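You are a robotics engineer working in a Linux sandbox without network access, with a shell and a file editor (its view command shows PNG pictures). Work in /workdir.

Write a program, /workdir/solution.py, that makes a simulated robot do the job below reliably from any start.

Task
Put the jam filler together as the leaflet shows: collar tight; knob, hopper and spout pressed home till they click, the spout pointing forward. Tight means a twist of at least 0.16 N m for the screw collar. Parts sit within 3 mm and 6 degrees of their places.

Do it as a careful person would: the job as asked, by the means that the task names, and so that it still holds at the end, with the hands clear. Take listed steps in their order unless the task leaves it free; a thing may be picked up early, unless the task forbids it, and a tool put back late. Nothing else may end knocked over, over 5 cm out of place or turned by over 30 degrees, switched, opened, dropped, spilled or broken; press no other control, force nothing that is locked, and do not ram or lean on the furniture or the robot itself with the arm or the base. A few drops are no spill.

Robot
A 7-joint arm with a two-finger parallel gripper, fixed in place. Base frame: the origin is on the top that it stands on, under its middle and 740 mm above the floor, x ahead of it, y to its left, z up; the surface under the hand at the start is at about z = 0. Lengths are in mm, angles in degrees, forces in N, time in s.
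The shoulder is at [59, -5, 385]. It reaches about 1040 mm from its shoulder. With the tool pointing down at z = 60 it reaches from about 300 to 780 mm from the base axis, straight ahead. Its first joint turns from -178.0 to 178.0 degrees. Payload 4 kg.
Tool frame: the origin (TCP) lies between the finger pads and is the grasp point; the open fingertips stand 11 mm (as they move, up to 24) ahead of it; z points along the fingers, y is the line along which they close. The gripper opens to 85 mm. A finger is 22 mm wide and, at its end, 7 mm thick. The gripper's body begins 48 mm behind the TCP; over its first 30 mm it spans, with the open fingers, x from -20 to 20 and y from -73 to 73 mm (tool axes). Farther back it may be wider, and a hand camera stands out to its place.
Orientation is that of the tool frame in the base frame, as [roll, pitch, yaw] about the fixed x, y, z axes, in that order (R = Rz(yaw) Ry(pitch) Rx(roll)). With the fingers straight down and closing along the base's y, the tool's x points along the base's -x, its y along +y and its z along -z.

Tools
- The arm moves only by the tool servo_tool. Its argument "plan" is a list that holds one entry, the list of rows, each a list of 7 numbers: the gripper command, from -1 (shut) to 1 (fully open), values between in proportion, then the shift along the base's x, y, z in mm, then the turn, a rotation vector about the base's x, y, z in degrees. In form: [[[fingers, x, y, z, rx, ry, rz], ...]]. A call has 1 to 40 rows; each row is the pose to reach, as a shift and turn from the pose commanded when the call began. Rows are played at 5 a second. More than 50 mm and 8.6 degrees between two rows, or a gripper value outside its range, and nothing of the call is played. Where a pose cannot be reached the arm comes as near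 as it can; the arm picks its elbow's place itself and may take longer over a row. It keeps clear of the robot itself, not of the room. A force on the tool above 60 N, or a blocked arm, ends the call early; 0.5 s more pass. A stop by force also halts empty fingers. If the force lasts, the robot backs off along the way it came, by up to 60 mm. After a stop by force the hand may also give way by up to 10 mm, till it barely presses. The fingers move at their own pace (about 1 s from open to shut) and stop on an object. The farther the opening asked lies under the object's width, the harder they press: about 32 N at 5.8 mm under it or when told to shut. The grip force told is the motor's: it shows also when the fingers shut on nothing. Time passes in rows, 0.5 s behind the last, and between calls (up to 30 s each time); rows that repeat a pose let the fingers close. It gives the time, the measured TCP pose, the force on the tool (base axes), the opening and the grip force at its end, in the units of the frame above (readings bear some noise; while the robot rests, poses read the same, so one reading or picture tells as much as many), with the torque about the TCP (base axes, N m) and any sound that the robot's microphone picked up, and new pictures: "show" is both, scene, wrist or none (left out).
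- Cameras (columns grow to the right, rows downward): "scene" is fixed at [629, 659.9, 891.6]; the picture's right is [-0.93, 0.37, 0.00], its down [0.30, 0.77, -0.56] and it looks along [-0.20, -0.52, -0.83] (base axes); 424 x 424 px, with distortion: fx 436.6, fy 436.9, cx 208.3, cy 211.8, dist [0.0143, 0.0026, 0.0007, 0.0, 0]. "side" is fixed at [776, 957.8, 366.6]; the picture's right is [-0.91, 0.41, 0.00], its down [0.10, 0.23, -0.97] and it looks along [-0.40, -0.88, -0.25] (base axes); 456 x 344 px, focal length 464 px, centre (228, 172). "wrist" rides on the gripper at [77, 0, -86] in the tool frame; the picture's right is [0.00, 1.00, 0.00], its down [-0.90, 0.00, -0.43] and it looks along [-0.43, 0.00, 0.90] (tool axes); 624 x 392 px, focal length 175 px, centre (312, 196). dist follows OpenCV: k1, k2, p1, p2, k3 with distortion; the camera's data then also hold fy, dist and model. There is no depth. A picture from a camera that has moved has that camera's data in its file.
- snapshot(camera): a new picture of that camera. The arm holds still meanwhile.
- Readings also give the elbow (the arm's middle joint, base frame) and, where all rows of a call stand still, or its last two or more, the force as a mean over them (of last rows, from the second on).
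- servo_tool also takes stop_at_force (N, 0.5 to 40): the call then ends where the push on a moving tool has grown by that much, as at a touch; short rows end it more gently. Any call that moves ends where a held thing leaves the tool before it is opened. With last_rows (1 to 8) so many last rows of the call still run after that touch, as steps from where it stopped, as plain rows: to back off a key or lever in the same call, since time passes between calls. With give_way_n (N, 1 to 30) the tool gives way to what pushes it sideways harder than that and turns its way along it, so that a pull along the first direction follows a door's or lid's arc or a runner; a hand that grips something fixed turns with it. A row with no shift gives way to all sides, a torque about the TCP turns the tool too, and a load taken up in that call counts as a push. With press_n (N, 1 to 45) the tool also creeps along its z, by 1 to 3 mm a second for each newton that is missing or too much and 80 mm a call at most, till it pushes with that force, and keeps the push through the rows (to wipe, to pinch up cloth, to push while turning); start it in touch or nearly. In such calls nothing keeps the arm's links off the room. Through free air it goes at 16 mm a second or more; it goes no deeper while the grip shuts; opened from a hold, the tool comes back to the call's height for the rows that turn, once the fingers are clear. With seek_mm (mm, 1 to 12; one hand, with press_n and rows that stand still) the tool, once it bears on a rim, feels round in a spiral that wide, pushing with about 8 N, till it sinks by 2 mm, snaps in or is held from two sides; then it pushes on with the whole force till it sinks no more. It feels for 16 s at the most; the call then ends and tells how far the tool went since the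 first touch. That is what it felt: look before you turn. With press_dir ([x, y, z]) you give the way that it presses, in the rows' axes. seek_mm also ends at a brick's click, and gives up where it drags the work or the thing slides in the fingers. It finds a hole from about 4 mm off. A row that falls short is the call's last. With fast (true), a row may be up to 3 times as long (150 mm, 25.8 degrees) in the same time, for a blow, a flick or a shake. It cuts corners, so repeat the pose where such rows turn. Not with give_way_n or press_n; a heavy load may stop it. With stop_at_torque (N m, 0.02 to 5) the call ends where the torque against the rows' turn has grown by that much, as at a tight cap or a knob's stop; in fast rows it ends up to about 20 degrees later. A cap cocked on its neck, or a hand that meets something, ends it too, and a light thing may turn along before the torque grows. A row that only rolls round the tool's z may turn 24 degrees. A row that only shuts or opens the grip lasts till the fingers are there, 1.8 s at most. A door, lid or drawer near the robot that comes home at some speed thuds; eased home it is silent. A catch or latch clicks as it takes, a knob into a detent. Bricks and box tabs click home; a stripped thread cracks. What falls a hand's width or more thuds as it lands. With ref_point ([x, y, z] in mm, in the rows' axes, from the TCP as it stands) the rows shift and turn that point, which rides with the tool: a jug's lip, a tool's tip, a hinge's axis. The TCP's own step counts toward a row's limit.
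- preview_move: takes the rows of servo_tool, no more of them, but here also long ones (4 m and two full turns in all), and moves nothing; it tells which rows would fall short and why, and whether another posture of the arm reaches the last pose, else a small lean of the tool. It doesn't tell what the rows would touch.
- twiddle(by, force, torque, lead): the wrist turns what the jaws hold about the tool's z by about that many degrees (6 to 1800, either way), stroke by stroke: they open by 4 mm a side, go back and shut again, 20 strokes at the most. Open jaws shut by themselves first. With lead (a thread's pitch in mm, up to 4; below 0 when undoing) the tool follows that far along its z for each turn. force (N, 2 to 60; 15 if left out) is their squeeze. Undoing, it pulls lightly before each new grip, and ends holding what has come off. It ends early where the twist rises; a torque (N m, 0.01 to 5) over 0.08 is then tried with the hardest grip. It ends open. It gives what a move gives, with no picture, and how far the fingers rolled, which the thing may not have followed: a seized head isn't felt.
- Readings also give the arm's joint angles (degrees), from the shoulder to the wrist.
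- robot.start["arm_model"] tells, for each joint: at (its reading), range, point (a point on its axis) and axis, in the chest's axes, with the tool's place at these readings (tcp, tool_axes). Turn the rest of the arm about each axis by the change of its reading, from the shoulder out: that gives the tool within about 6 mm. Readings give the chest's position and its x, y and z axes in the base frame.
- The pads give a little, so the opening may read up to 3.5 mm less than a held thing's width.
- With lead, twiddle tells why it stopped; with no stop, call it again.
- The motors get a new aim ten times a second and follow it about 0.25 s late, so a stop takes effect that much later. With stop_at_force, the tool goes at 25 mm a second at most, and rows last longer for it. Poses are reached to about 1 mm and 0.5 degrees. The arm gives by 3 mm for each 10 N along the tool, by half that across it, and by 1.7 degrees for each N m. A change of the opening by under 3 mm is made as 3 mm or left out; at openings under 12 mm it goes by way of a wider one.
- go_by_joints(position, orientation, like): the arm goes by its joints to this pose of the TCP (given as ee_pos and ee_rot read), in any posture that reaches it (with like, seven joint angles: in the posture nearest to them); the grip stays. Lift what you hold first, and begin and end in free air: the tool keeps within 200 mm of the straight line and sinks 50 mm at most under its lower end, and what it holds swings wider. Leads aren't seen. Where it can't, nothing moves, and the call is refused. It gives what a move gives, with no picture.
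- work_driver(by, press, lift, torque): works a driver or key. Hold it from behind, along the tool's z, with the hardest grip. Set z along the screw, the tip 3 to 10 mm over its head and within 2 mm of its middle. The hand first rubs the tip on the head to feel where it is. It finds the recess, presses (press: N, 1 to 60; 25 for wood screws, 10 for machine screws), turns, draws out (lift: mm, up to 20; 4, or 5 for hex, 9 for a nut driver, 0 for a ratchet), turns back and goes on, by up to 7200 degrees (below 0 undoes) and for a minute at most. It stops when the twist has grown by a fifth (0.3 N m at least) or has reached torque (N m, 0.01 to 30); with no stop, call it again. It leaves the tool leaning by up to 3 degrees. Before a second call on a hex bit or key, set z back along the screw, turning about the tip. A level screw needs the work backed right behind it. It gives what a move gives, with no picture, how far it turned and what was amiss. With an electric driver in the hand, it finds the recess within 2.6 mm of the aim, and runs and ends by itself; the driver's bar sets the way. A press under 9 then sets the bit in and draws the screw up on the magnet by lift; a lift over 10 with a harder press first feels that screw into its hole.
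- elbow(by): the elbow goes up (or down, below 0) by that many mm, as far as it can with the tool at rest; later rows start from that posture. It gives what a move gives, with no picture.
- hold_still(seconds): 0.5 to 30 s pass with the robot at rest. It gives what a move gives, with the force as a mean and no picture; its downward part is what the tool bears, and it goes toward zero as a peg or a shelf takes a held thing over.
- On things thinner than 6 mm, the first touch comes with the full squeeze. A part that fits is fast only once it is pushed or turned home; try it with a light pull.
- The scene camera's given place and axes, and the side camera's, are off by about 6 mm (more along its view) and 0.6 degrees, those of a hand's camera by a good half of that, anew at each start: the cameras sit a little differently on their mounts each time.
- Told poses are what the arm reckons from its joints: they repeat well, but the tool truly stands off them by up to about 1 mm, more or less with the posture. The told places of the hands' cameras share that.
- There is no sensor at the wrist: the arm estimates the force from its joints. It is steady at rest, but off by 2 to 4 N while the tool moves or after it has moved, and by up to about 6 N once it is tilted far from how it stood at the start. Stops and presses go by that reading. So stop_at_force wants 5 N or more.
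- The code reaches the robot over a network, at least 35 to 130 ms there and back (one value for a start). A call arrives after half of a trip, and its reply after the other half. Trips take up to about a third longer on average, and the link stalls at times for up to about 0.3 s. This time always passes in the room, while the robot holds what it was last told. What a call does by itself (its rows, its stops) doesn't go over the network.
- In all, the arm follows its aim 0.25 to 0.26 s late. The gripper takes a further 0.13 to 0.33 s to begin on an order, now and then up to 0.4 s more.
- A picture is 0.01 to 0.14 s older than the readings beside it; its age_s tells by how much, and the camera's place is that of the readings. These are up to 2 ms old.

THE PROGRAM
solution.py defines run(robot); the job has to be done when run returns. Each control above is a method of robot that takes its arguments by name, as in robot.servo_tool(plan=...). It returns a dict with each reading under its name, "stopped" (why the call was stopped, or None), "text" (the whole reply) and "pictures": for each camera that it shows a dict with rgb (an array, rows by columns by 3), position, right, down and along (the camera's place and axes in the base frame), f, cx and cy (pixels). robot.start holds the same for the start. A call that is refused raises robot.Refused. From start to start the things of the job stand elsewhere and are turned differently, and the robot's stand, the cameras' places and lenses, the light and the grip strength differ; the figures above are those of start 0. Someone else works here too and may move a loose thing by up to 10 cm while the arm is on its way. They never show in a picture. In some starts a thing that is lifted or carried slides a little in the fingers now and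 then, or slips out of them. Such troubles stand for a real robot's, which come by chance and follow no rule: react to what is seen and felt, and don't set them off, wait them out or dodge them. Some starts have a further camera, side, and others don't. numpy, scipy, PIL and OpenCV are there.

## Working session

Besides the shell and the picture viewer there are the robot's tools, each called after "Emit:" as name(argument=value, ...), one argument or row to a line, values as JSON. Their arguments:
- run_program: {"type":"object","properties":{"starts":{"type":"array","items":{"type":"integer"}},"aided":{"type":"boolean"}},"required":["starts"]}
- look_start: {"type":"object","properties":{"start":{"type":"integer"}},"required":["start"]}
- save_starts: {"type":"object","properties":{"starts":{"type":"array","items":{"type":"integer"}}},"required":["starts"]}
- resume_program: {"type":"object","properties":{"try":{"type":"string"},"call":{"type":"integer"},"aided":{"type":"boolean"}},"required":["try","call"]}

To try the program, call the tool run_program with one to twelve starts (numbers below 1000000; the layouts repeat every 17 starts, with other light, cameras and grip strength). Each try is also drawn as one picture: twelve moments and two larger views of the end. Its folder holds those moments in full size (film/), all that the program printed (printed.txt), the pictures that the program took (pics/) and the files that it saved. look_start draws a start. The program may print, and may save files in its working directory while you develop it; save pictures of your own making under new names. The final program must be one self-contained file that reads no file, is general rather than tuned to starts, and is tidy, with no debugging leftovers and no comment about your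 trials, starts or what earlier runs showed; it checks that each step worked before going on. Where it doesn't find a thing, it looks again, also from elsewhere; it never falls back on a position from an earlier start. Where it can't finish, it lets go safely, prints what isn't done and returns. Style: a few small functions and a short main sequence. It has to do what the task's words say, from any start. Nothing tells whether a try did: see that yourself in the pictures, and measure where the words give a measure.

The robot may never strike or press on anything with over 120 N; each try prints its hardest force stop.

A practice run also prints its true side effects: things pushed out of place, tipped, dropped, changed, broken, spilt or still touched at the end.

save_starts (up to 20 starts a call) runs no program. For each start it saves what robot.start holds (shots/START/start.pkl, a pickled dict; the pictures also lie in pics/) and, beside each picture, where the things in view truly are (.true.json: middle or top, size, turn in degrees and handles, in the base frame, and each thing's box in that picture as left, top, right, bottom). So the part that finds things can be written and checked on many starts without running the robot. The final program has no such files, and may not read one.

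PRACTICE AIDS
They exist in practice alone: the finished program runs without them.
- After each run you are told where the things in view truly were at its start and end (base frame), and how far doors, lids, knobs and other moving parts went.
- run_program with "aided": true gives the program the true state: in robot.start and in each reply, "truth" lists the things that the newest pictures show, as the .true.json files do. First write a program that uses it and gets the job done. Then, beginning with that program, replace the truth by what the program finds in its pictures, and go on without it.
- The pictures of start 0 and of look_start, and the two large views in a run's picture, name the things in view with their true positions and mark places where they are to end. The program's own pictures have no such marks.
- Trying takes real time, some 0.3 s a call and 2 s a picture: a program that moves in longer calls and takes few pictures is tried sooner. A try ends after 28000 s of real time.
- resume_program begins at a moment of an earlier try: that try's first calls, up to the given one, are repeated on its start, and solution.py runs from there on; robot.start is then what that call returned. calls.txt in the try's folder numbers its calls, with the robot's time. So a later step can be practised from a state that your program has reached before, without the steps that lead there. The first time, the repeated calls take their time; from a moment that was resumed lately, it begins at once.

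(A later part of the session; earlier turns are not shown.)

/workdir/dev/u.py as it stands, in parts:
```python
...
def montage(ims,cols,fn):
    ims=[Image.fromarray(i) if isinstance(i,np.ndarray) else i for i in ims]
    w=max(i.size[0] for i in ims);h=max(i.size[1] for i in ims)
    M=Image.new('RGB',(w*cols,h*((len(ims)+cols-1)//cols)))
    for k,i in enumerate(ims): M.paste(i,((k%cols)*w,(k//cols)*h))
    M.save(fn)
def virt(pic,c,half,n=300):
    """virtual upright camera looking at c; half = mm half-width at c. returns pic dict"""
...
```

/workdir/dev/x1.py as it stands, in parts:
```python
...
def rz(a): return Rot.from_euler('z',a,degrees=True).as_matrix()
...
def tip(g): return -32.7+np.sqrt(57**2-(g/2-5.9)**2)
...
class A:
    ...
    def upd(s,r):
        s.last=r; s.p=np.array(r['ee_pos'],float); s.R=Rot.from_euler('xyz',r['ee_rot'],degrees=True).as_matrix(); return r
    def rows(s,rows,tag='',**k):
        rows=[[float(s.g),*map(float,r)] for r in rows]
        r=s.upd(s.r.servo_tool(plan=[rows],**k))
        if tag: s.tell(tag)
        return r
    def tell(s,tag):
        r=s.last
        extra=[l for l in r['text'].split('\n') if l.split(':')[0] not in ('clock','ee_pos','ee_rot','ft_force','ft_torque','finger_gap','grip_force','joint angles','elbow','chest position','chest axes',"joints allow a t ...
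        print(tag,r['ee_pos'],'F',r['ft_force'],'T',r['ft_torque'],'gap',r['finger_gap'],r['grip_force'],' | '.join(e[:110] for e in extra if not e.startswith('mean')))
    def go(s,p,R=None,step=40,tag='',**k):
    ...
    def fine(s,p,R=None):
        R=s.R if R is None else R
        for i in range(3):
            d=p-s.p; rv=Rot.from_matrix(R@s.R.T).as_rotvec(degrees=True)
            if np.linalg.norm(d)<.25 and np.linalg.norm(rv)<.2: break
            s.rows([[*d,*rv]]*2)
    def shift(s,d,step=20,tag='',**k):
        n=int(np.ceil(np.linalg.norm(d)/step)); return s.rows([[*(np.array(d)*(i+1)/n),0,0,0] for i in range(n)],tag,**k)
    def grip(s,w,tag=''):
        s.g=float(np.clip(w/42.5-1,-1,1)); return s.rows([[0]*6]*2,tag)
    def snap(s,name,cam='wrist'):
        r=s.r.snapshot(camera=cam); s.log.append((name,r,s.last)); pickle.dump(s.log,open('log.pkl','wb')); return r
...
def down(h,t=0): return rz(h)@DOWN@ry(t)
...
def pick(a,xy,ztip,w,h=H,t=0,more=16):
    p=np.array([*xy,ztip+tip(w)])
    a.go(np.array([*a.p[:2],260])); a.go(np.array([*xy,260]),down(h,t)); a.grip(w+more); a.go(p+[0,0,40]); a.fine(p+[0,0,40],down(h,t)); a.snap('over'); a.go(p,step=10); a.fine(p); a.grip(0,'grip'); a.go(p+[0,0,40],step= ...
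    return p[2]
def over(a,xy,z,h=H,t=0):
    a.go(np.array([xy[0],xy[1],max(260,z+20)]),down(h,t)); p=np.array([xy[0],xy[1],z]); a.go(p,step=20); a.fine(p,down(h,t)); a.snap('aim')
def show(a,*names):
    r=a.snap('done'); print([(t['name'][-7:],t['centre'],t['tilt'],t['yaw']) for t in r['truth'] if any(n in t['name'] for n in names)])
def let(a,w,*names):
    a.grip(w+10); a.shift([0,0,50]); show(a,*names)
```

Emit:
resume_program(
  try="005_start2",
  call=83,
  aided=true,
)

```text
start 2: the program ran to its end; ended at 339 s after 74 calls; force stops 0; side effects: none; picture: runs/006_start2/film.png
truly, at the start (base frame, mm): jam filler base middle [512.0, 37.0, 53.0], turned -133.0 degrees; spring middle [399.0, 178.0, 18.0], turned -157.0 degrees; plunger middle [340.0, -16.0, 42.0], turned -50.0 degrees; valve ball middle [430.0, -96.0, 9.0], turned 115.0 degrees; hopper lid middle [470.0, 218.0, 17.0], turned 45.0 degrees; screw collar middle [373.0, 107.0, 9.0], turned 21.0 degrees; red plunger knob middle [318.0, -84.0, 14.0], turned 166.0 degrees; spout middle [509.0, 317.0, 7.0], turned -57.0 degrees; jam hopper middle [696.0, 136.0, 60.0], turned 45.0 degrees; parts holder middle [643.0, 188.0, 13.0], turned -135.0 degrees; leaflet middle [626.0, -175.0, 133.0], turned -135.0 degrees
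truly, at the end (base frame, mm): jam filler base middle [512.0, 37.0, 53.0], turned -133.0 degrees; plunger middle [495.0, 19.0, 123.0], turned -49.0 degrees; valve ball middle [550.0, 77.0, 35.0], turned 142.0 degrees; hopper lid middle [470.0, 218.0, 17.0], turned 45.0 degrees; screw collar middle [495.0, 19.0, 102.0], turned 162.0 degrees; red plunger knob middle [495.0, 19.0, 167.0], turned 172.0 degrees; spout middle [509.0, 317.0, 7.0], turned -57.0 degrees; jam hopper middle [696.0, 136.0, 60.0], turned 45.0 degrees; parts holder middle [643.0, 188.0, 13.0], turned -135.0 degrees; leaflet middle [626.0, -175.0, 133.0], turned -135.0 degrees; gingerbread chimney middle [283.0, -184.0, 20.0], turned -135.0 degrees; gingerbread roof middle [176.0, -128.0, 10.0], turned -135.0 degrees
twiddle [496.0, 18.7, 122.0] F [-1.0, 1.1, 1.1] T [-0.19, -0.22, 0.06] gap 70.4 0.0 fingers rolled: 0.0 | strokes: 2 | stopped: the twist at the wrist rose to the torque asked for
[('er base', [512.0, 37.0, 53.0], 0, -133.0), (' collar', [495.0, 19.0, 102.0], 0, 164.0)]
twiddle [496.0, 18.6, 122.1] F [-0.1, -0.6, -0.7] T [-0.11, -0.07, 0.05] gap 70.4 0.0 fingers rolled: 1.0 | strokes: 2 | stopped: the twist at the wrist rose to the torque asked for
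[('er base', [512.0, 37.0, 53.0], 0, -133.0), (' collar', [495.0, 19.0, 102.0], 0, 162.0)]
twiddle [496.2, 18.5, 122.2] F [-0.4, 0.6, -0.7] T [-0.12, -0.04, -0.06] gap 70.4 0.1 fingers rolled: 1.0 | strokes: 2 | stopped: the twist at the wrist rose to the torque asked for
[('er base', [512.0, 37.0, 53.0], 0, -133.0), (' collar', [495.0, 19.0, 102.0], 0, 162.0)]
grip [317.3, -83.6, 35.0] F [1.4, 1.2, 0.9] T [-0.41, 0.09, 0.18] gap 38.1 38.3 
knob on [495.5, 19.2, 188.8] F [-1.3, -1.8, 0.7] T [0.16, -0.11, 0.14] gap 37.6 38.5 stopped in row 10: the force on the tool changed by as much as was asked; the commanded pose now lies on the r
push [495.8, 19.3, 188.5] F [-2.8, -2.3, 10.1] T [0.12, -0.19, 0.11] gap 37.6 37.5 
push [495.9, 18.9, 187.4] F [-4.3, -2.1, 16.8] T [0.26, 0.05, 0.13] gap 37.6 37.6 heard: snap
push [496.3, 19.0, 187.3] F [-6.5, -2.6, 28.2] T [0.32, 0.06, 0.14] gap 37.6 38.8 
push [497.3, 19.2, 187.1] F [-9.1, -2.7, 37.6] T [0.33, 0.05, 0.13] gap 37.6 38.3 
push [498.6, 19.5, 184.2] F [-8.3, -2.5, 40.5] T [0.17, -0.07, 0.17] gap 37.6 37.8 
push [499.0, 19.3, 179.7] F [-7.1, -2.4, 41.4] T [0.47, 0.02, 0.07] gap 37.1 37.9 
push [499.3, 19.1, 174.8] F [-6.0, -1.9, 42.0] T [0.12, -0.14, 0.1] gap 37.1 37.2 
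push [499.8, 19.1, 169.5] F [-5.7, -0.9, 41.9] T [-0.17, -0.25, 0.08] gap 37.1 36.8 
back [498.8, 18.8, 169.3] F [-0.9, -1.4, 19.8] T [-0.13, -0.42, 0.13] gap 37.1 35.8 
[('spring', [496.0, 19.0, 63.0], 0, -163.0), ('plunger', [495.0, 19.0, 123.0], 0, -49.0), ('er knob', [495.0, 19.0, 167.0], 0, 172.0)]
grip [430.6, -96.3, 26.9] F [-1.1, 0.7, 2.0] T [-0.09, -0.25, 0.08] gap 17.9 39.7 
ball in [550.3, 78.1, 85.0] F [0.4, -0.3, 0.7] T [-0.21, 0.08, 0.16] gap 17.9 39.8 stopped in row 4: the force on the tool changed by as much as was asked; the commanded pose now lies on the ro
[('ve ball', [550.0, 77.0, 35.0], 10, 142.0)]
```

```bash
cd /workdir
python3 -c "
import sys; sys.path.insert(0,'dev')
from u import *
L=pickle.load(open('runs/005_start2/log.pkl','rb'))+pickle.load(open('runs/006_start2/log.pkl','rb'))
ims=[cv2.resize(r['pictures']['wrist']['rgb'][130:310,242:382],None,fx=2,fy=2,interpolation=cv2.INTER_CUBIC) for n,r,l in L if n in('held','aim') ]
montage(ims,6,'v/a.png')
"; tail -2 runs/006_start2/calls.txt
```

```text
156 339.1 s servo_tool
157 339.1 s snapshot
```

View /workdir/v/a.png

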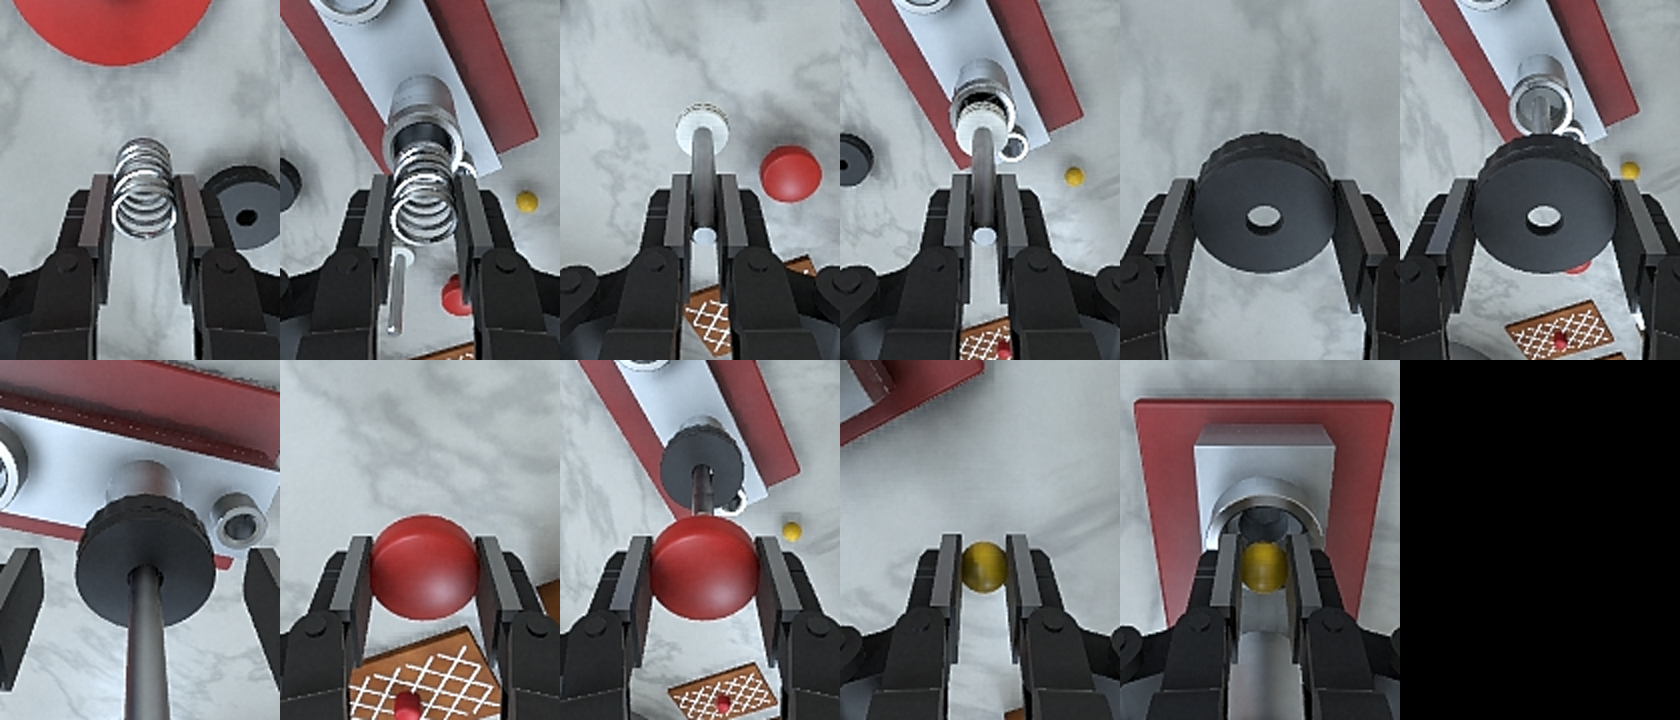

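```bash
cd /workdir; cat dev/x1.py > solution.py; cat >> solution.py <<'EOF'
def run(robot):
    a=A(robot)
    hx=np.array([499.9,342.1,10]); R=down(33,45); print(R[:,2],R[:,0])
    p=hx-R[:,2]*(24.1-1.5)
    a.go(np.array([*a.p[:2],260])); a.go(np.array([p[0],p[1],260]),R); a.grip(38); a.go(p+[0,0,40]); a.fine(p+[0,0,40],R); a.snap('over'); a.go(p,step=10); a.fine(p,R); a.snap('at'); a.grip(0,'grip'); a.snap('held'); a.go(p+[0,0,40],step=10); a.snap('held'); show(a,'spout'); a.go(np.array([p[0],p[1],260]))
    ss=B+RB@[72,0,59+25]; R=down(-133+30,-45); print(R[:,2],R[:,0])
    p=ss-R[:,2]*(24.1-1.5)
    a.go(np.array([p[0],p[1],260]),R); print(a.last['joint angles']); a.go(p+[0,0,8],step=20); a.fine(p+[0,0,8],R); a.snap('aim'); show(a,'spout'); a.snap('aim','side'); a.snap('aim','scene')
    a.shift([0,0,-30],step=3,stop_at_force=6,tag='in'); show(a,'spout'); print(p)
    for i in range(5):
        a.shift([0,0,-2],step=2,stop_at_force=30,tag='push')
        if 'heard' in a.last['text']: break
    show(a,'spout')
EOF
```

```text
(no output)
```

Emit:
resume_program(
  try="006_start2",
  call=157,
  aided=true,
)

```text
start 2: the program ran to its end; ended at 379 s after 36 calls; force stops 0; side effects: filler spout is still touched; picture: runs/007_start2/film.png
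truly, at the start (base frame, mm): jam filler base middle [512.0, 37.0, 53.0], turned -133.0 degrees; spring middle [399.0, 178.0, 18.0], turned -157.0 degrees; plunger middle [340.0, -16.0, 42.0], turned -50.0 degrees; valve ball middle [430.0, -96.0, 9.0], turned 115.0 degrees; hopper lid middle [470.0, 218.0, 17.0], turned 45.0 degrees; screw collar middle [373.0, 107.0, 9.0], turned 21.0 degrees; red plunger knob middle [318.0, -84.0, 14.0], turned 166.0 degrees; spout middle [509.0, 317.0, 7.0], turned -57.0 degrees; jam hopper middle [696.0, 136.0, 60.0], turned 45.0 degrees; parts holder middle [643.0, 188.0, 13.0], turned -135.0 degrees; leaflet middle [626.0, -175.0, 133.0], turned -135.0 degrees
truly, at the end (base frame, mm): jam filler base middle [512.0, 37.0, 53.0], turned -133.0 degrees; plunger middle [495.0, 19.0, 123.0], turned -47.0 degrees; hopper lid middle [470.0, 218.0, 17.0], turned 45.0 degrees; screw collar middle [495.0, 19.0, 102.0], turned 162.0 degrees; red plunger knob middle [495.0, 19.0, 167.0], turned 168.0 degrees; spout middle [440.0, -4.0, 76.0], turned -118.0 degrees; jam hopper middle [696.0, 136.0, 60.0], turned 45.0 degrees; leaflet middle [626.0, -175.0, 133.0], turned -135.0 degrees; gingerbread chimney middle [283.0, -184.0, 20.0], turned -135.0 degrees; parts holder middle [643.0, 188.0, 13.0], turned -135.0 degrees; gingerbread roof middle [176.0, -128.0, 10.0], turned -135.0 degrees; gingerbread wall middle [226.0, -289.0, 40.0], turned -135.0 degrees; gingerbread wall middle [196.0, -260.0, 40.0], turned -135.0 degrees; door gable middle [255.0, -319.0, 62.0], turned -135.0 degrees; biscuit rack middle [240.0, -304.0, 10.0], turned -135.0 degrees; window gable middle [285.0, -349.0, 62.0], turned -135.0 degrees
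[ 0.59302965  0.38511795 -0.70710678] [0.59302965 0.38511795 0.70710678]
grip [486.2, 333.5, 26.5] F [0.6, 3.1, 0.7] T [-0.7, 0.12, -0.16] gap 22.7 40.3 
[('spout', [509.0, 316.0, 46.0], 90, -57.0)]
[ 0.15906442  0.68898368 -0.70710678] [-0.15906442 -0.68898368 -0.70710678]
[0.7, 45.2, 55.4, 110.0, -64.4, 93.9, -18.1]
[('spout', [438.0, -6.0, 99.0], 1, -116.0)]
in [459.2, -31.1, 88.8] F [1.5, 4.3, -1.3] T [-0.6, 0.23, 0.19] gap 22.1 39.5 stopped in row 8: the force on the tool changed by as much as was asked; the commanded pose now lies on the ro
[('spout', [439.0, -5.0, 80.0], 2, -118.0)]
[459.30126227 -31.22849769  99.98061325]
push [459.5, -31.0, 87.4] F [1.2, 4.4, -0.7] T [-0.61, 0.13, 0.34] gap 22.1 39.3 
push [459.5, -31.0, 85.4] F [1.2, 4.1, -0.6] T [-0.47, 0.14, 0.23] gap 22.1 39.7 
push [459.4, -31.1, 85.2] F [0.3, 5.5, 3.4] T [-0.46, 0.06, 0.25] gap 22.1 40.0 
push [459.7, -30.9, 84.9] F [-1.0, 4.4, 7.5] T [-0.48, 0.12, 0.22] gap 22.1 40.2 
push [459.8, -30.9, 84.8] F [-1.2, 5.3, 10.1] T [-0.45, 0.11, 0.28] gap 22.1 40.3 
[('spout', [440.0, -4.0, 76.0], 2, -118.0)]
```

```bash
cd /workdir; python3 -c "
import sys; sys.path.insert(0,'dev')
from u import *
L=pickle.load(open('runs/007_start2/log.pkl','rb'))
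ims=[cv2.resize(r['pictures']['wrist']['rgb'][130:310,222:402],None,fx=2,fy=2,interpolation=cv2.INTER_CUBIC) for n,r,l in L if 'wrist' in r['pictures'] ]
ims=[ims[i] for i in (0,1,2,3,5,7,8)]
ims+=[virt(r['pictures']['scene'],[460,-20,90],120,360)['rgb'] for n,r,l in L if 'scene' in r['pictures']]
montage(ims,4,'v/a.png')
"; tail -1 runs/007_start2/calls.txt
cat dev/x1.py > solution.py; cat >> solution.py <<'EOF'
def run(robot):
    a=A(robot)
    for i in range(8):
        a.shift([0,0,-1.5],step=2,stop_at_force=30,tag='push')
        if 'heard' in a.last['text'] or a.last['ft_force'][2]>30: break
    show(a,'spout')
    a.shift([0,0,6],step=3,tag='back'); a.grip(32); show(a,'spout'); a.shift(-a.R[:,2]*50); show(a,'spout')
EOF
```

```text
193 379.0 s snapshot
```

View /workdir/v/a.png

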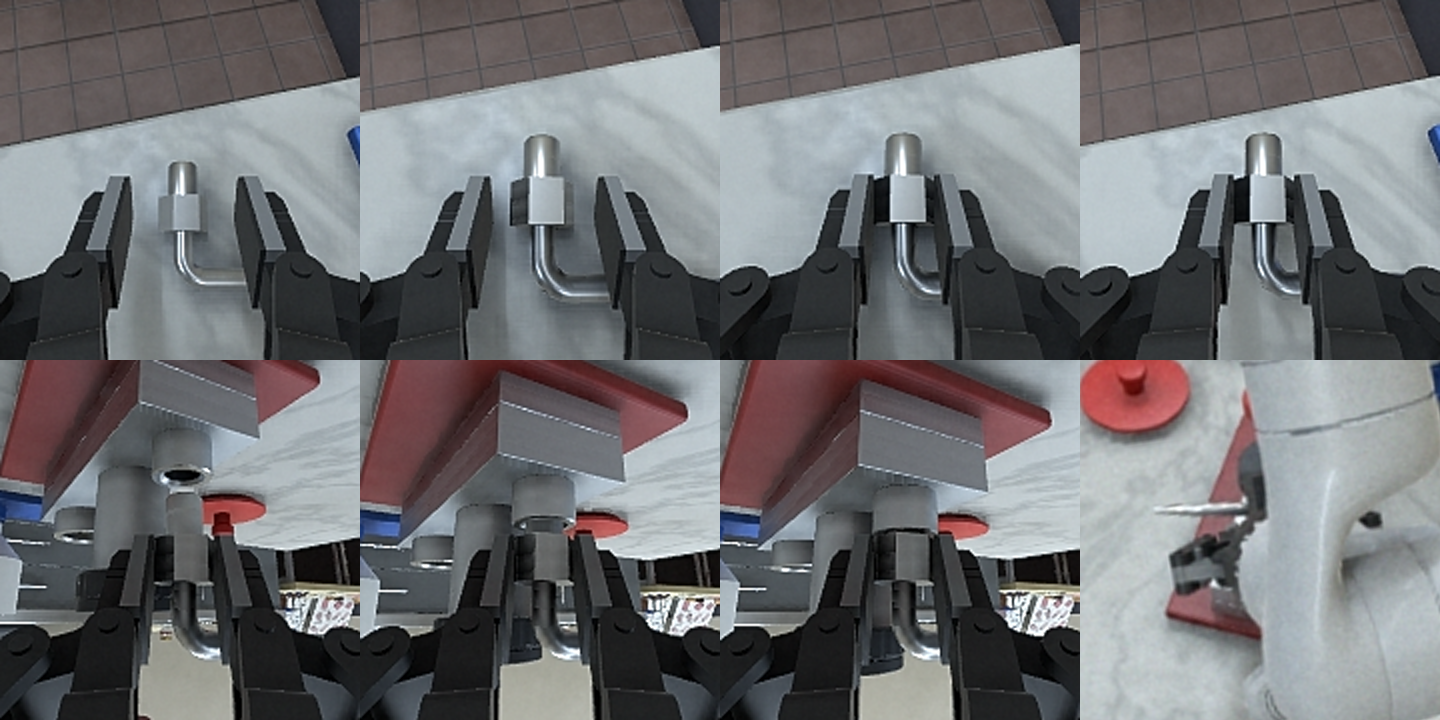

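Emit:
resume_program(
  try="007_start2",
  call=193,
  aided=true,
)

```text
start 2: the program ran to its end; ended at 387 s after 11 calls; force stops 0; side effects: none; picture: runs/008_start2/film.png
truly, at the start (base frame, mm): jam filler base middle [512.0, 37.0, 53.0], turned -133.0 degrees; spring middle [399.0, 178.0, 18.0], turned -157.0 degrees; plunger middle [340.0, -16.0, 42.0], turned -50.0 degrees; valve ball middle [430.0, -96.0, 9.0], turned 115.0 degrees; hopper lid middle [470.0, 218.0, 17.0], turned 45.0 degrees; screw collar middle [373.0, 107.0, 9.0], turned 21.0 degrees; red plunger knob middle [318.0, -84.0, 14.0], turned 166.0 degrees; spout middle [509.0, 317.0, 7.0], turned -57.0 degrees; jam hopper middle [696.0, 136.0, 60.0], turned 45.0 degrees; parts holder middle [643.0, 188.0, 13.0], turned -135.0 degrees; leaflet middle [626.0, -175.0, 133.0], turned -135.0 degrees
truly, at the end (base frame, mm): jam filler base middle [512.0, 37.0, 53.0], turned -133.0 degrees; plunger middle [495.0, 19.0, 123.0], turned -47.0 degrees; hopper lid middle [470.0, 218.0, 17.0], turned 45.0 degrees; screw collar middle [495.0, 19.0, 102.0], turned 162.0 degrees; red plunger knob middle [495.0, 19.0, 167.0], turned 168.0 degrees; spout middle [437.0, -6.0, 73.0], turned -111.0 degrees; jam hopper middle [696.0, 136.0, 60.0], turned 45.0 degrees; leaflet middle [626.0, -175.0, 133.0], turned -135.0 degrees; gingerbread chimney middle [283.0, -184.0, 20.0], turned -135.0 degrees; gingerbread roof middle [176.0, -128.0, 10.0], turned -135.0 degrees; door gable middle [255.0, -319.0, 62.0], turned -135.0 degrees; gingerbread wall middle [226.0, -289.0, 40.0], turned -135.0 degrees; gingerbread wall middle [196.0, -260.0, 40.0], turned -135.0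 degrees; window gable middle [285.0, -349.0, 62.0], turned -135.0 degrees; biscuit rack middle [240.0, -304.0, 10.0], turned -135.0 degrees; parts holder middle [643.0, 188.0, 13.0], turned -135.0 degrees
push [459.4, -31.5, 83.2] F [-4.4, 3.4, 22.1] T [-0.55, 0.23, 0.27] gap 22.7 39.7 
push [459.4, -31.6, 83.2] F [-4.8, 3.2, 24.3] T [-0.52, 0.26, 0.29] gap 22.7 39.6 
push [459.4, -31.5, 82.9] F [-5.4, 3.0, 28.2] T [-0.44, 0.26, 0.35] gap 22.7 39.3 
push [459.5, -31.5, 82.3] F [-5.6, 2.4, 30.0] T [-0.31, 0.18, 0.48] gap 22.7 39.9 
push [459.5, -31.6, 82.1] F [-6.3, 2.2, 33.0] T [-0.29, 0.21, 0.52] gap 22.7 40.1 
[('spout', [438.0, -7.0, 74.0], 0, -111.0)]
back [459.4, -31.5, 82.2] F [-3.1, 2.8, 20.1] T [-0.4, 0.16, 0.47] gap 22.7 39.9 
[('spout', [437.0, -6.0, 73.0], 3, -111.0)]
[('spout', [437.0, -6.0, 73.0], 3, -111.0)]
```

```bash
cd /workdir
cat dev/x1.py > solution.py; cat >> solution.py <<'EOF'
def run(robot):
    a=A(robot); ss=B+RB@[72,0,0]
    def press(nz):
        a.grip(0); p=ss+rz(nz)@[6,0,0]; over(a,p[:2],102+24+8,h=-133); a.shift([0,0,-15],step=2,stop_at_force=6,tag='touch')
        for i in range(8):
            a.shift([0,0,-1.5],step=2,stop_at_force=30,tag='push')
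            if 'heard' in a.last['text'] or a.last['ft_force'][2]>28: break
        show(a,'spout'); a.shift([0,0,40]); show(a,'spout')
    a.shift([0,0,100])
    press(159)
    a.grip(24); p=ss+rz(159)@[45,0,0]; over(a,p[:2],98+24-6,h=159-360,t=-15); a.grip(0,'grip')
    a.rows([[0,0,0,0,0,-22*(i+1)/6] for i in range(6)],'turn',ref_point=[float(x) for x in (ss[0]-a.p[0],ss[1]-a.p[1],0)]); show(a,'spout'); let(a,12,'spout')
    press(137)
EOF
```

```text
(no output)
```

Emit:
resume_program(
  try="008_start2",
  call=204,
  aided=true,
)

```text
start 2: the program ran to its end; ended at 453 s after 52 calls; force stops 0; side effects: none; picture: runs/009_start2/film.png
truly, at the start (base frame, mm): jam filler base middle [512.0, 37.0, 53.0], turned -133.0 degrees; spring middle [399.0, 178.0, 18.0], turned -157.0 degrees; plunger middle [340.0, -16.0, 42.0], turned -50.0 degrees; valve ball middle [430.0, -96.0, 9.0], turned 115.0 degrees; hopper lid middle [470.0, 218.0, 17.0], turned 45.0 degrees; screw collar middle [373.0, 107.0, 9.0], turned 21.0 degrees; red plunger knob middle [318.0, -84.0, 14.0], turned 166.0 degrees; spout middle [509.0, 317.0, 7.0], turned -57.0 degrees; jam hopper middle [696.0, 136.0, 60.0], turned 45.0 degrees; parts holder middle [643.0, 188.0, 13.0], turned -135.0 degrees; leaflet middle [626.0, -175.0, 133.0], turned -135.0 degrees
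truly, at the end (base frame, mm): jam filler base middle [512.0, 37.0, 53.0], turned -133.0 degrees; plunger middle [495.0, 19.0, 123.0], turned -47.0 degrees; hopper lid middle [470.0, 218.0, 17.0], turned 45.0 degrees; screw collar middle [495.0, 19.0, 102.0], turned 162.0 degrees; red plunger knob middle [495.0, 19.0, 167.0], turned 168.0 degrees; spout middle [443.0, 2.0, 74.0], turned -133.0 degrees; jam hopper middle [696.0, 136.0, 60.0], turned 45.0 degrees; leaflet middle [626.0, -175.0, 133.0], turned -135.0 degrees; gingerbread chimney middle [283.0, -184.0, 20.0], turned -135.0 degrees; parts holder middle [643.0, 188.0, 13.0], turned -135.0 degrees; gingerbread roof middle [176.0, -128.0, 10.0], turned -135.0 degrees; gingerbread wall middle [196.0, -260.0, 40.0], turned -135.0 degrees; gingerbread wall middle [226.0, -289.0, 40.0], turned -135.0 degrees; door gable middle [255.0, -319.0, 62.0], turned -135.0 degrees; window gable middle [285.0, -349.0, 62.0], turned -135.0 degrees; biscuit rack middle [240.0, -304.0, 10.0], turned -135.0 degrees
touch [457.5, -13.9, 124.8] F [-0.9, 0.7, 0.7] T [-0.14, -0.07, 0.13] gap 0.0 29.1 stopped in row 7: the force on the tool changed by as much as was asked; the commanded pose now lies on the ro
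push [457.7, -13.9, 124.8] F [-1.1, 0.6, 2.9] T [-0.13, -0.05, 0.14] gap 0.0 29.1 
push [457.3, -13.9, 124.7] F [-0.7, 0.5, 7.6] T [-0.22, 0.03, 0.14] gap 0.0 29.0 
push [457.8, -13.9, 124.7] F [-1.6, 0.9, 10.1] T [-0.21, 0.06, 0.17] gap 0.0 29.3 
push [457.8, -13.9, 124.7] F [-1.8, 0.9, 14.6] T [-0.23, 0.1, 0.16] gap 0.0 29.6 
push [458.0, -13.9, 124.7] F [-2.2, 0.9, 17.0] T [-0.21, 0.11, 0.16] gap 0.0 30.2 
push [458.4, -14.0, 124.6] F [-2.8, 1.0, 21.7] T [-0.2, 0.15, 0.15] gap 0.0 29.2 
push [458.9, -14.2, 124.6] F [-2.9, 0.7, 24.0] T [-0.22, 0.2, 0.09] gap 0.0 28.7 
push [459.0, -14.5, 124.7] F [-2.8, 0.7, 28.4] T [-0.22, 0.2, 0.1] gap 0.0 29.0 
[('spout', [438.0, -6.0, 74.0], 2, -111.0)]
[('spout', [437.0, -6.0, 73.0], 4, -111.0)]
grip [421.0, 0.8, 116.0] F [-0.7, 1.0, 0.2] T [-0.26, -0.05, -0.07] gap 8.8 39.6 
turn [429.4, 15.3, 116.7] F [-0.4, -0.2, 5.0] T [-0.25, -0.15, -0.07] gap 8.8 39.6 
[('spout', [442.0, 3.0, 74.0], 5, -133.0)]
[('spout', [442.0, 3.0, 74.0], 4, -133.0)]
touch [458.7, -11.3, 125.6] F [-0.5, 0.4, 0.9] T [-0.07, -0.2, 0.06] gap 0.0 32.2 stopped in row 7: the force on the tool changed by as much as was asked; the commanded pose now lies on the ro
push [458.2, -11.0, 125.4] F [0.3, 0.3, 4.3] T [-0.08, -0.25, 0.1] gap 0.0 32.1 
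push [458.4, -10.8, 125.0] F [-0.8, 0.9, 6.6] T [-0.12, -0.1, 0.1] gap 0.0 31.8 
push [458.9, -10.8, 124.6] F [-0.7, 1.4, 8.8] T [-0.15, 0.04, 0.15] gap 0.0 31.6 
push [458.6, -11.0, 124.6] F [-0.2, 2.1, 11.7] T [-0.11, 0.07, 0.13] gap 0.0 31.7 
push [458.8, -10.8, 124.5] F [-1.3, 1.4, 16.4] T [-0.13, 0.11, 0.16] gap 0.0 32.1 
push [461.3, -13.6, 124.4] F [1.5, -1.7, 17.3] T [-0.41, 0.08, -0.07] gap 0.0 32.5 heard: snap
[('spout', [443.0, 2.0, 74.0], 0, -133.0)]
[('spout', [443.0, 2.0, 74.0], 0, -133.0)]
```

```bash
cd /workdir
cat dev/x1.py > solution.py; cat >> solution.py <<'EOF'
def run(robot):
    a=A(robot); hs=B+RB@[-56,0,0]
    a.shift([0,0,100])
    hp=np.array([696,136,0.]); h=70; off=rz(h+90)@[43,0,0]
    z=pick(a,(hp+off)[:2],110-22,3,h=h,more=24); show(a,'jam hopper','holder')
    h=47; off=rz(h+90)@[43,0,0]
    over(a,(hs+off)[:2],z-10+70,h=h); show(a,'jam hopper'); a.snap('aim','side')
    a.shift([0,0,-35],step=3,stop_at_force=6,tag='in'); show(a,'jam hopper')
    for i in range(8):
        a.shift([0,0,-2],step=2,stop_at_force=30,tag='push')
        if 'heard' in a.last['text'] or a.last['ft_force'][2]>28: break
    show(a,'jam hopper'); a.shift([0,0,4]); let(a,12,'jam hopper')
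    z=pick(a,(470,218),16,23); over(a,hs[:2],z+160,h=47); a.shift([0,0,-35],step=3,stop_at_force=6,tag='lid on'); let(a,26,'lid','jam hopper'); a.snap('aim','side')
EOF
```

```text
(no output)
```

Emit:
resume_program(
  try="009_start2",
  call=256,
  aided=true,
)

```text
start 2: the program ran to its end; ended at 528 s after 65 calls; force stops 0; side effects: none; picture: runs/010_start2/film.png
truly, at the start (base frame, mm): jam filler base middle [512.0, 37.0, 53.0], turned -133.0 degrees; spring middle [399.0, 178.0, 18.0], turned -157.0 degrees; plunger middle [340.0, -16.0, 42.0], turned -50.0 degrees; valve ball middle [430.0, -96.0, 9.0], turned 115.0 degrees; hopper lid middle [470.0, 218.0, 17.0], turned 45.0 degrees; screw collar middle [373.0, 107.0, 9.0], turned 21.0 degrees; red plunger knob middle [318.0, -84.0, 14.0], turned 166.0 degrees; spout middle [509.0, 317.0, 7.0], turned -57.0 degrees; jam hopper middle [696.0, 136.0, 60.0], turned 45.0 degrees; parts holder middle [643.0, 188.0, 13.0], turned -135.0 degrees; leaflet middle [626.0, -175.0, 133.0], turned -135.0 degrees
truly, at the end (base frame, mm): jam filler base middle [512.0, 37.0, 53.0], turned -133.0 degrees; plunger middle [495.0, 19.0, 123.0], turned -47.0 degrees; hopper lid middle [550.0, 78.0, 155.0], turned 72.0 degrees; screw collar middle [495.0, 19.0, 102.0], turned 162.0 degrees; red plunger knob middle [495.0, 19.0, 167.0], turned 168.0 degrees; spout middle [443.0, 2.0, 74.0], turned -133.0 degrees; jam hopper middle [550.0, 78.0, 95.0], turned 23.0 degrees; parts holder middle [642.0, 189.0, 13.0], turned -135.0 degrees; leaflet middle [626.0, -175.0, 133.0], turned -135.0 degrees; gingerbread chimney middle [283.0, -184.0, 20.0], turned -135.0 degrees
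grip [656.1, 151.5, 111.6] F [0.9, 2.6, 0.1] T [-0.58, 0.01, 0.06] gap 5.1 38.0 
[(' hopper', [695.0, 136.0, 209.0], 0, 47.0), (' holder', [642.0, 189.0, 13.0], 0, -135.0)]
[(' hopper', [549.0, 79.0, 120.0], 0, 24.0)]
in [518.9, 106.4, 147.9] F [-0.9, 0.5, 1.8] T [-0.17, -0.14, 0.08] gap 5.1 38.4 stopped in row 11: the force on the tool changed by as much as was asked; the commanded pose now lies on the r
[(' hopper', [550.0, 78.0, 96.0], 0, 24.0)]
push [519.1, 106.5, 147.8] F [-1.8, 0.7, 5.5] T [-0.19, -0.13, 0.07] gap 5.1 38.4 
push [519.3, 106.6, 147.7] F [-3.3, 0.7, 9.9] T [-0.23, -0.11, 0.03] gap 5.1 37.9 
push [519.2, 106.8, 147.5] F [-2.8, 0.7, 11.5] T [-0.28, -0.13, 0.01] gap 5.1 38.1 
push [519.1, 107.4, 147.0] F [-4.3, 0.6, 15.5] T [-0.45, 0.03, 0.06] gap 5.1 37.8 
push [519.1, 107.4, 146.5] F [-6.6, 1.8, 19.5] T [-0.49, -0.04, -0.01] gap 5.1 38.1 
push [519.3, 107.8, 145.8] F [-7.3, 1.7, 22.5] T [-0.5, 0.03, -0.04] gap 5.1 37.4 
push [519.3, 107.9, 145.7] F [-8.8, 1.9, 27.1] T [-0.55, 0.04, -0.06] gap 5.1 37.7 
push [519.3, 108.1, 145.7] F [-10.2, 2.0, 31.1] T [-0.58, 0.03, -0.09] gap 5.6 37.5 
[(' hopper', [550.0, 79.0, 95.0], 1, 23.0)]
[(' hopper', [550.0, 78.0, 95.0], 0, 23.0)]
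grip [470.1, 218.0, 39.8] F [0.2, 1.0, 0.4] T [-0.19, -0.03, 0.15] gap 23.7 39.9 
lid on [550.2, 77.9, 178.0] F [-0.2, 0.1, 1.2] T [-0.15, -0.08, 0.03] gap 23.7 39.5 stopped in row 10: the force on the tool changed by as much as was asked; the commanded pose now lies on the r
[('per lid', [550.0, 78.0, 155.0], 0, 72.0), (' hopper', [550.0, 78.0, 95.0], 0, 23.0)]
```

```bash
cd /workdir; grep snapshot runs/010_start2/calls.txt | tail -12
cat dev/x1.py > solution.py; cat >> solution.py <<'EOF'
def run(robot):
    a=A(robot); hs=B+RB@[-56,0,0]
    a.grip(78); over(a,hs[:2],145+tip(78)+8,h=47); a.shift([0,0,-15],step=2,stop_at_force=6,tag='touch')
    a.upd(robot.servo_tool(plan=[[[a.g,0,0,0,0,0,0]]*6],press_n=15,press_dir=[0,0,-1])); a.tell('press15')
    a.upd(robot.servo_tool(plan=[[[a.g,0,0,0,0,0,0]]*6],press_n=25,press_dir=[0,0,-1])); a.tell('press25')
    a.upd(robot.servo_tool(plan=[[[a.g,0,0,0,0,0,0]]*6],press_n=35,press_dir=[0,0,-1])); a.tell('press35')
    a.upd(robot.servo_tool(plan=[[[a.g,0,0,0,0,0,0]]*6],press_n=44,press_dir=[0,0,-1])); a.tell('press44')
    show(a,'jam hopper'); a.shift([0,0,40]); show(a,'jam hopper')
EOF
```

```text
274 479.2 s snapshot
280 486.2 s snapshot
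281 486.2 s snapshot
282 486.3 s snapshot
284 489.0 s snapshot
293 494.9 s snapshot
297 499.4 s snapshot
305 509.1 s snapshot
309 514.5 s snapshot
316 523.3 s snapshot
320 528.4 s snapshot
321 528.4 s snapshot
```

Emit:
resume_program(
  try="010_start2",
  call=297,
  aided=true,
)

```text
start 2: the program ran to its end; ended at 518 s after 15 calls; force stops 0; side effects: none; picture: runs/011_start2/film.png
truly, at the start (base frame, mm): jam filler base middle [512.0, 37.0, 53.0], turned -133.0 degrees; spring middle [399.0, 178.0, 18.0], turned -157.0 degrees; plunger middle [340.0, -16.0, 42.0], turned -50.0 degrees; valve ball middle [430.0, -96.0, 9.0], turned 115.0 degrees; hopper lid middle [470.0, 218.0, 17.0], turned 45.0 degrees; screw collar middle [373.0, 107.0, 9.0], turned 21.0 degrees; red plunger knob middle [318.0, -84.0, 14.0], turned 166.0 degrees; spout middle [509.0, 317.0, 7.0], turned -57.0 degrees; jam hopper middle [696.0, 136.0, 60.0], turned 45.0 degrees; parts holder middle [643.0, 188.0, 13.0], turned -135.0 degrees; leaflet middle [626.0, -175.0, 133.0], turned -135.0 degrees
truly, at the end (base frame, mm): jam filler base middle [512.0, 37.0, 53.0], turned -133.0 degrees; plunger middle [495.0, 19.0, 123.0], turned -47.0 degrees; valve ball middle [550.0, 77.0, 35.0], turned 142.0 degrees; hopper lid middle [470.0, 218.0, 17.0], turned 45.0 degrees; screw collar middle [495.0, 19.0, 102.0], turned 162.0 degrees; red plunger knob middle [495.0, 19.0, 167.0], turned 168.0 degrees; spout middle [443.0, 2.0, 74.0], turned -133.0 degrees; jam hopper middle [550.0, 77.0, 95.0], turned 20.0 degrees; parts holder middle [642.0, 189.0, 13.0], turned -135.0 degrees; leaflet middle [626.0, -175.0, 133.0], turned -135.0 degrees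; gingerbread chimney middle [283.0, -184.0, 20.0], turned -135.0 degrees
touch [550.3, 78.2, 160.0] F [-1.3, -0.7, 1.3] T [-0.04, -0.19, 0.04] gap 78.1 0.2 stopped in row 7: the force on the tool changed by as much as was asked; the commanded pose now lies on the ro
press15 [551.6, 78.1, 160.0] F [-3.6, -0.2, 15.6] T [-0.05, -0.06, 0.01] gap 76.8 10.0 
press25 [551.4, 77.3, 159.5] F [-5.8, -1.3, 28.4] T [-0.51, -0.03, -0.2] gap 75.2 19.9 heard: snap
press35 [560.7, 70.6, 149.9] F [0.5, 3.4, 1.8] T [-0.39, 0.13, 0.04] gap 80.0 0.8 stopped in row 5: the held thing left the tool; the commanded pose is now the measured one
press44 [573.5, 59.0, 130.1] F [11.1, -9.9, 25.1] T [-0.83, -0.13, 0.22] gap 78.1 0.0 
[(' hopper', [550.0, 77.0, 95.0], 0, 20.0)]
[(' hopper', [550.0, 77.0, 95.0], 0, 20.0)]
```

```bash
cd /workdir
cat dev/x1.py > solution.py; cat >> solution.py <<'EOF'
def run(robot):
    a=A(robot); hs=B+RB@[-56,0,0]
    for g,dz in ((83,0),(74,0),(0,-35),(45,-15)):
        a.grip(g); over(a,hs[:2],145+tip(g)+8+dz,h=47); a.shift([0,0,-15+2*dz],step=3,stop_at_force=6); print('g',g,'tipz',a.p[2]-tip(g)); p=a.p.copy()
        for i in range(8):
            r=a.shift([0,0,-2],step=2); print('  ',np.round(a.p-p,1),r['ft_force'][2],r['finger_gap'],'snap' if 'heard' in r['text'] else '')
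            if a.last['ft_force'][2]>30: break
        a.shift([0,0,60])
EOF
```

```text
(no output)
```

Emit:
resume_program(
  try="010_start2",
  call=297,
  aided=true,
)

```text
start 2: the program ran to its end; ended at 575 s after 68 calls; force stops 0; side effects: none; picture: runs/012_start2/film.png
truly, at the start (base frame, mm): jam filler base middle [512.0, 37.0, 53.0], turned -133.0 degrees; spring middle [399.0, 178.0, 18.0], turned -157.0 degrees; plunger middle [340.0, -16.0, 42.0], turned -50.0 degrees; valve ball middle [430.0, -96.0, 9.0], turned 115.0 degrees; hopper lid middle [470.0, 218.0, 17.0], turned 45.0 degrees; screw collar middle [373.0, 107.0, 9.0], turned 21.0 degrees; red plunger knob middle [318.0, -84.0, 14.0], turned 166.0 degrees; spout middle [509.0, 317.0, 7.0], turned -57.0 degrees; jam hopper middle [696.0, 136.0, 60.0], turned 45.0 degrees; parts holder middle [643.0, 188.0, 13.0], turned -135.0 degrees; leaflet middle [626.0, -175.0, 133.0], turned -135.0 degrees
truly, at the end (base frame, mm): jam filler base middle [512.0, 37.0, 53.0], turned -133.0 degrees; plunger middle [495.0, 19.0, 123.0], turned -47.0 degrees; valve ball middle [551.0, 77.0, 35.0], turned 142.0 degrees; hopper lid middle [470.0, 218.0, 17.0], turned 45.0 degrees; screw collar middle [495.0, 19.0, 102.0], turned 162.0 degrees; red plunger knob middle [495.0, 19.0, 167.0], turned 168.0 degrees; spout middle [443.0, 2.0, 74.0], turned -133.0 degrees; jam hopper middle [550.0, 77.0, 95.0], turned 20.0 degrees; parts holder middle [642.0, 189.0, 13.0], turned -135.0 degrees; leaflet middle [626.0, -175.0, 133.0], turned -135.0 degrees; gingerbread chimney middle [283.0, -184.0, 20.0], turned -135.0 degrees
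g 83 tipz 146.08438476219834
   [ 0.1  0.  -0.2] 4.9 83.2 
   [ 0.5  0.  -0.5] 8.5 83.5 
   [ 0.6  0.3 -0.7] 10.5 84.0 
   [0.5 0.3 0.1] 16.1 81.9 
   [ 1.1  0.7 -0.2] 19.1 81.9 
   [ 0.4 -0.3 -2.9] 20.3 86.4 snap
   [ 1.4 -0.6 -4.1] 19.3 87.7 
   [ 1.8 -1.1 -1.6] 27.8 82.9 
g 74 tipz 145.13191441977185
   [-0.2 -0.2 -0.1] 3.7 74.9 
   [-0.1 -0.4 -0.4] 7.4 75.2 
   [ 0.4 -0.7  0. ] 13.3 72.0 
   [ 0.4 -0.7 -0.1] 15.5 72.3 
   [ 0.6 -0.8 -0.3] 18.8 72.8 
   [ 0.7 -0.9 -0.5] 23.3 73.3 
   [ 1.  -1.3 -1.3] 24.4 76.0 
   [ 5.3 -5.  -3.7] 5.4 73.9 
g 0 tipz 87.4061731755564
   [ 0.1  0.  -0.1] 4.6 0.0 
   [ 0.3  0.1 -0.1] 8.7 0.0 
   [ 0.4  0.1 -0.2] 12.8 0.0 
   [ 0.5  0.1 -0.3] 16.5 0.0 
   [ 0.7  0.1 -0.7] 20.4 0.0 
   [ 0.8  0.2 -0.8] 24.6 0.0 
   [ 0.9  0.2 -0.8] 28.5 0.0 
   [ 1.   0.2 -0.8] 31.4 0.0 
g 45 tipz 105.67074179855369
   [ 0.1 -0.1 -0.2] 4.5 45.1 
   [ 0.2  0.  -0.3] 9.1 45.1 
   [ 0.2  0.  -0.3] 13.2 45.1 
   [ 0.2  0.  -0.3] 16.6 45.1 
   [ 0.3  0.  -0.3] 20.6 45.1 
   [ 0.3  0.  -0.3] 24.7 45.1 
   [ 0.3  0.1 -0.4] 28.6 45.1 
   [ 0.4  0.1 -0.4] 32.7 45.1
```

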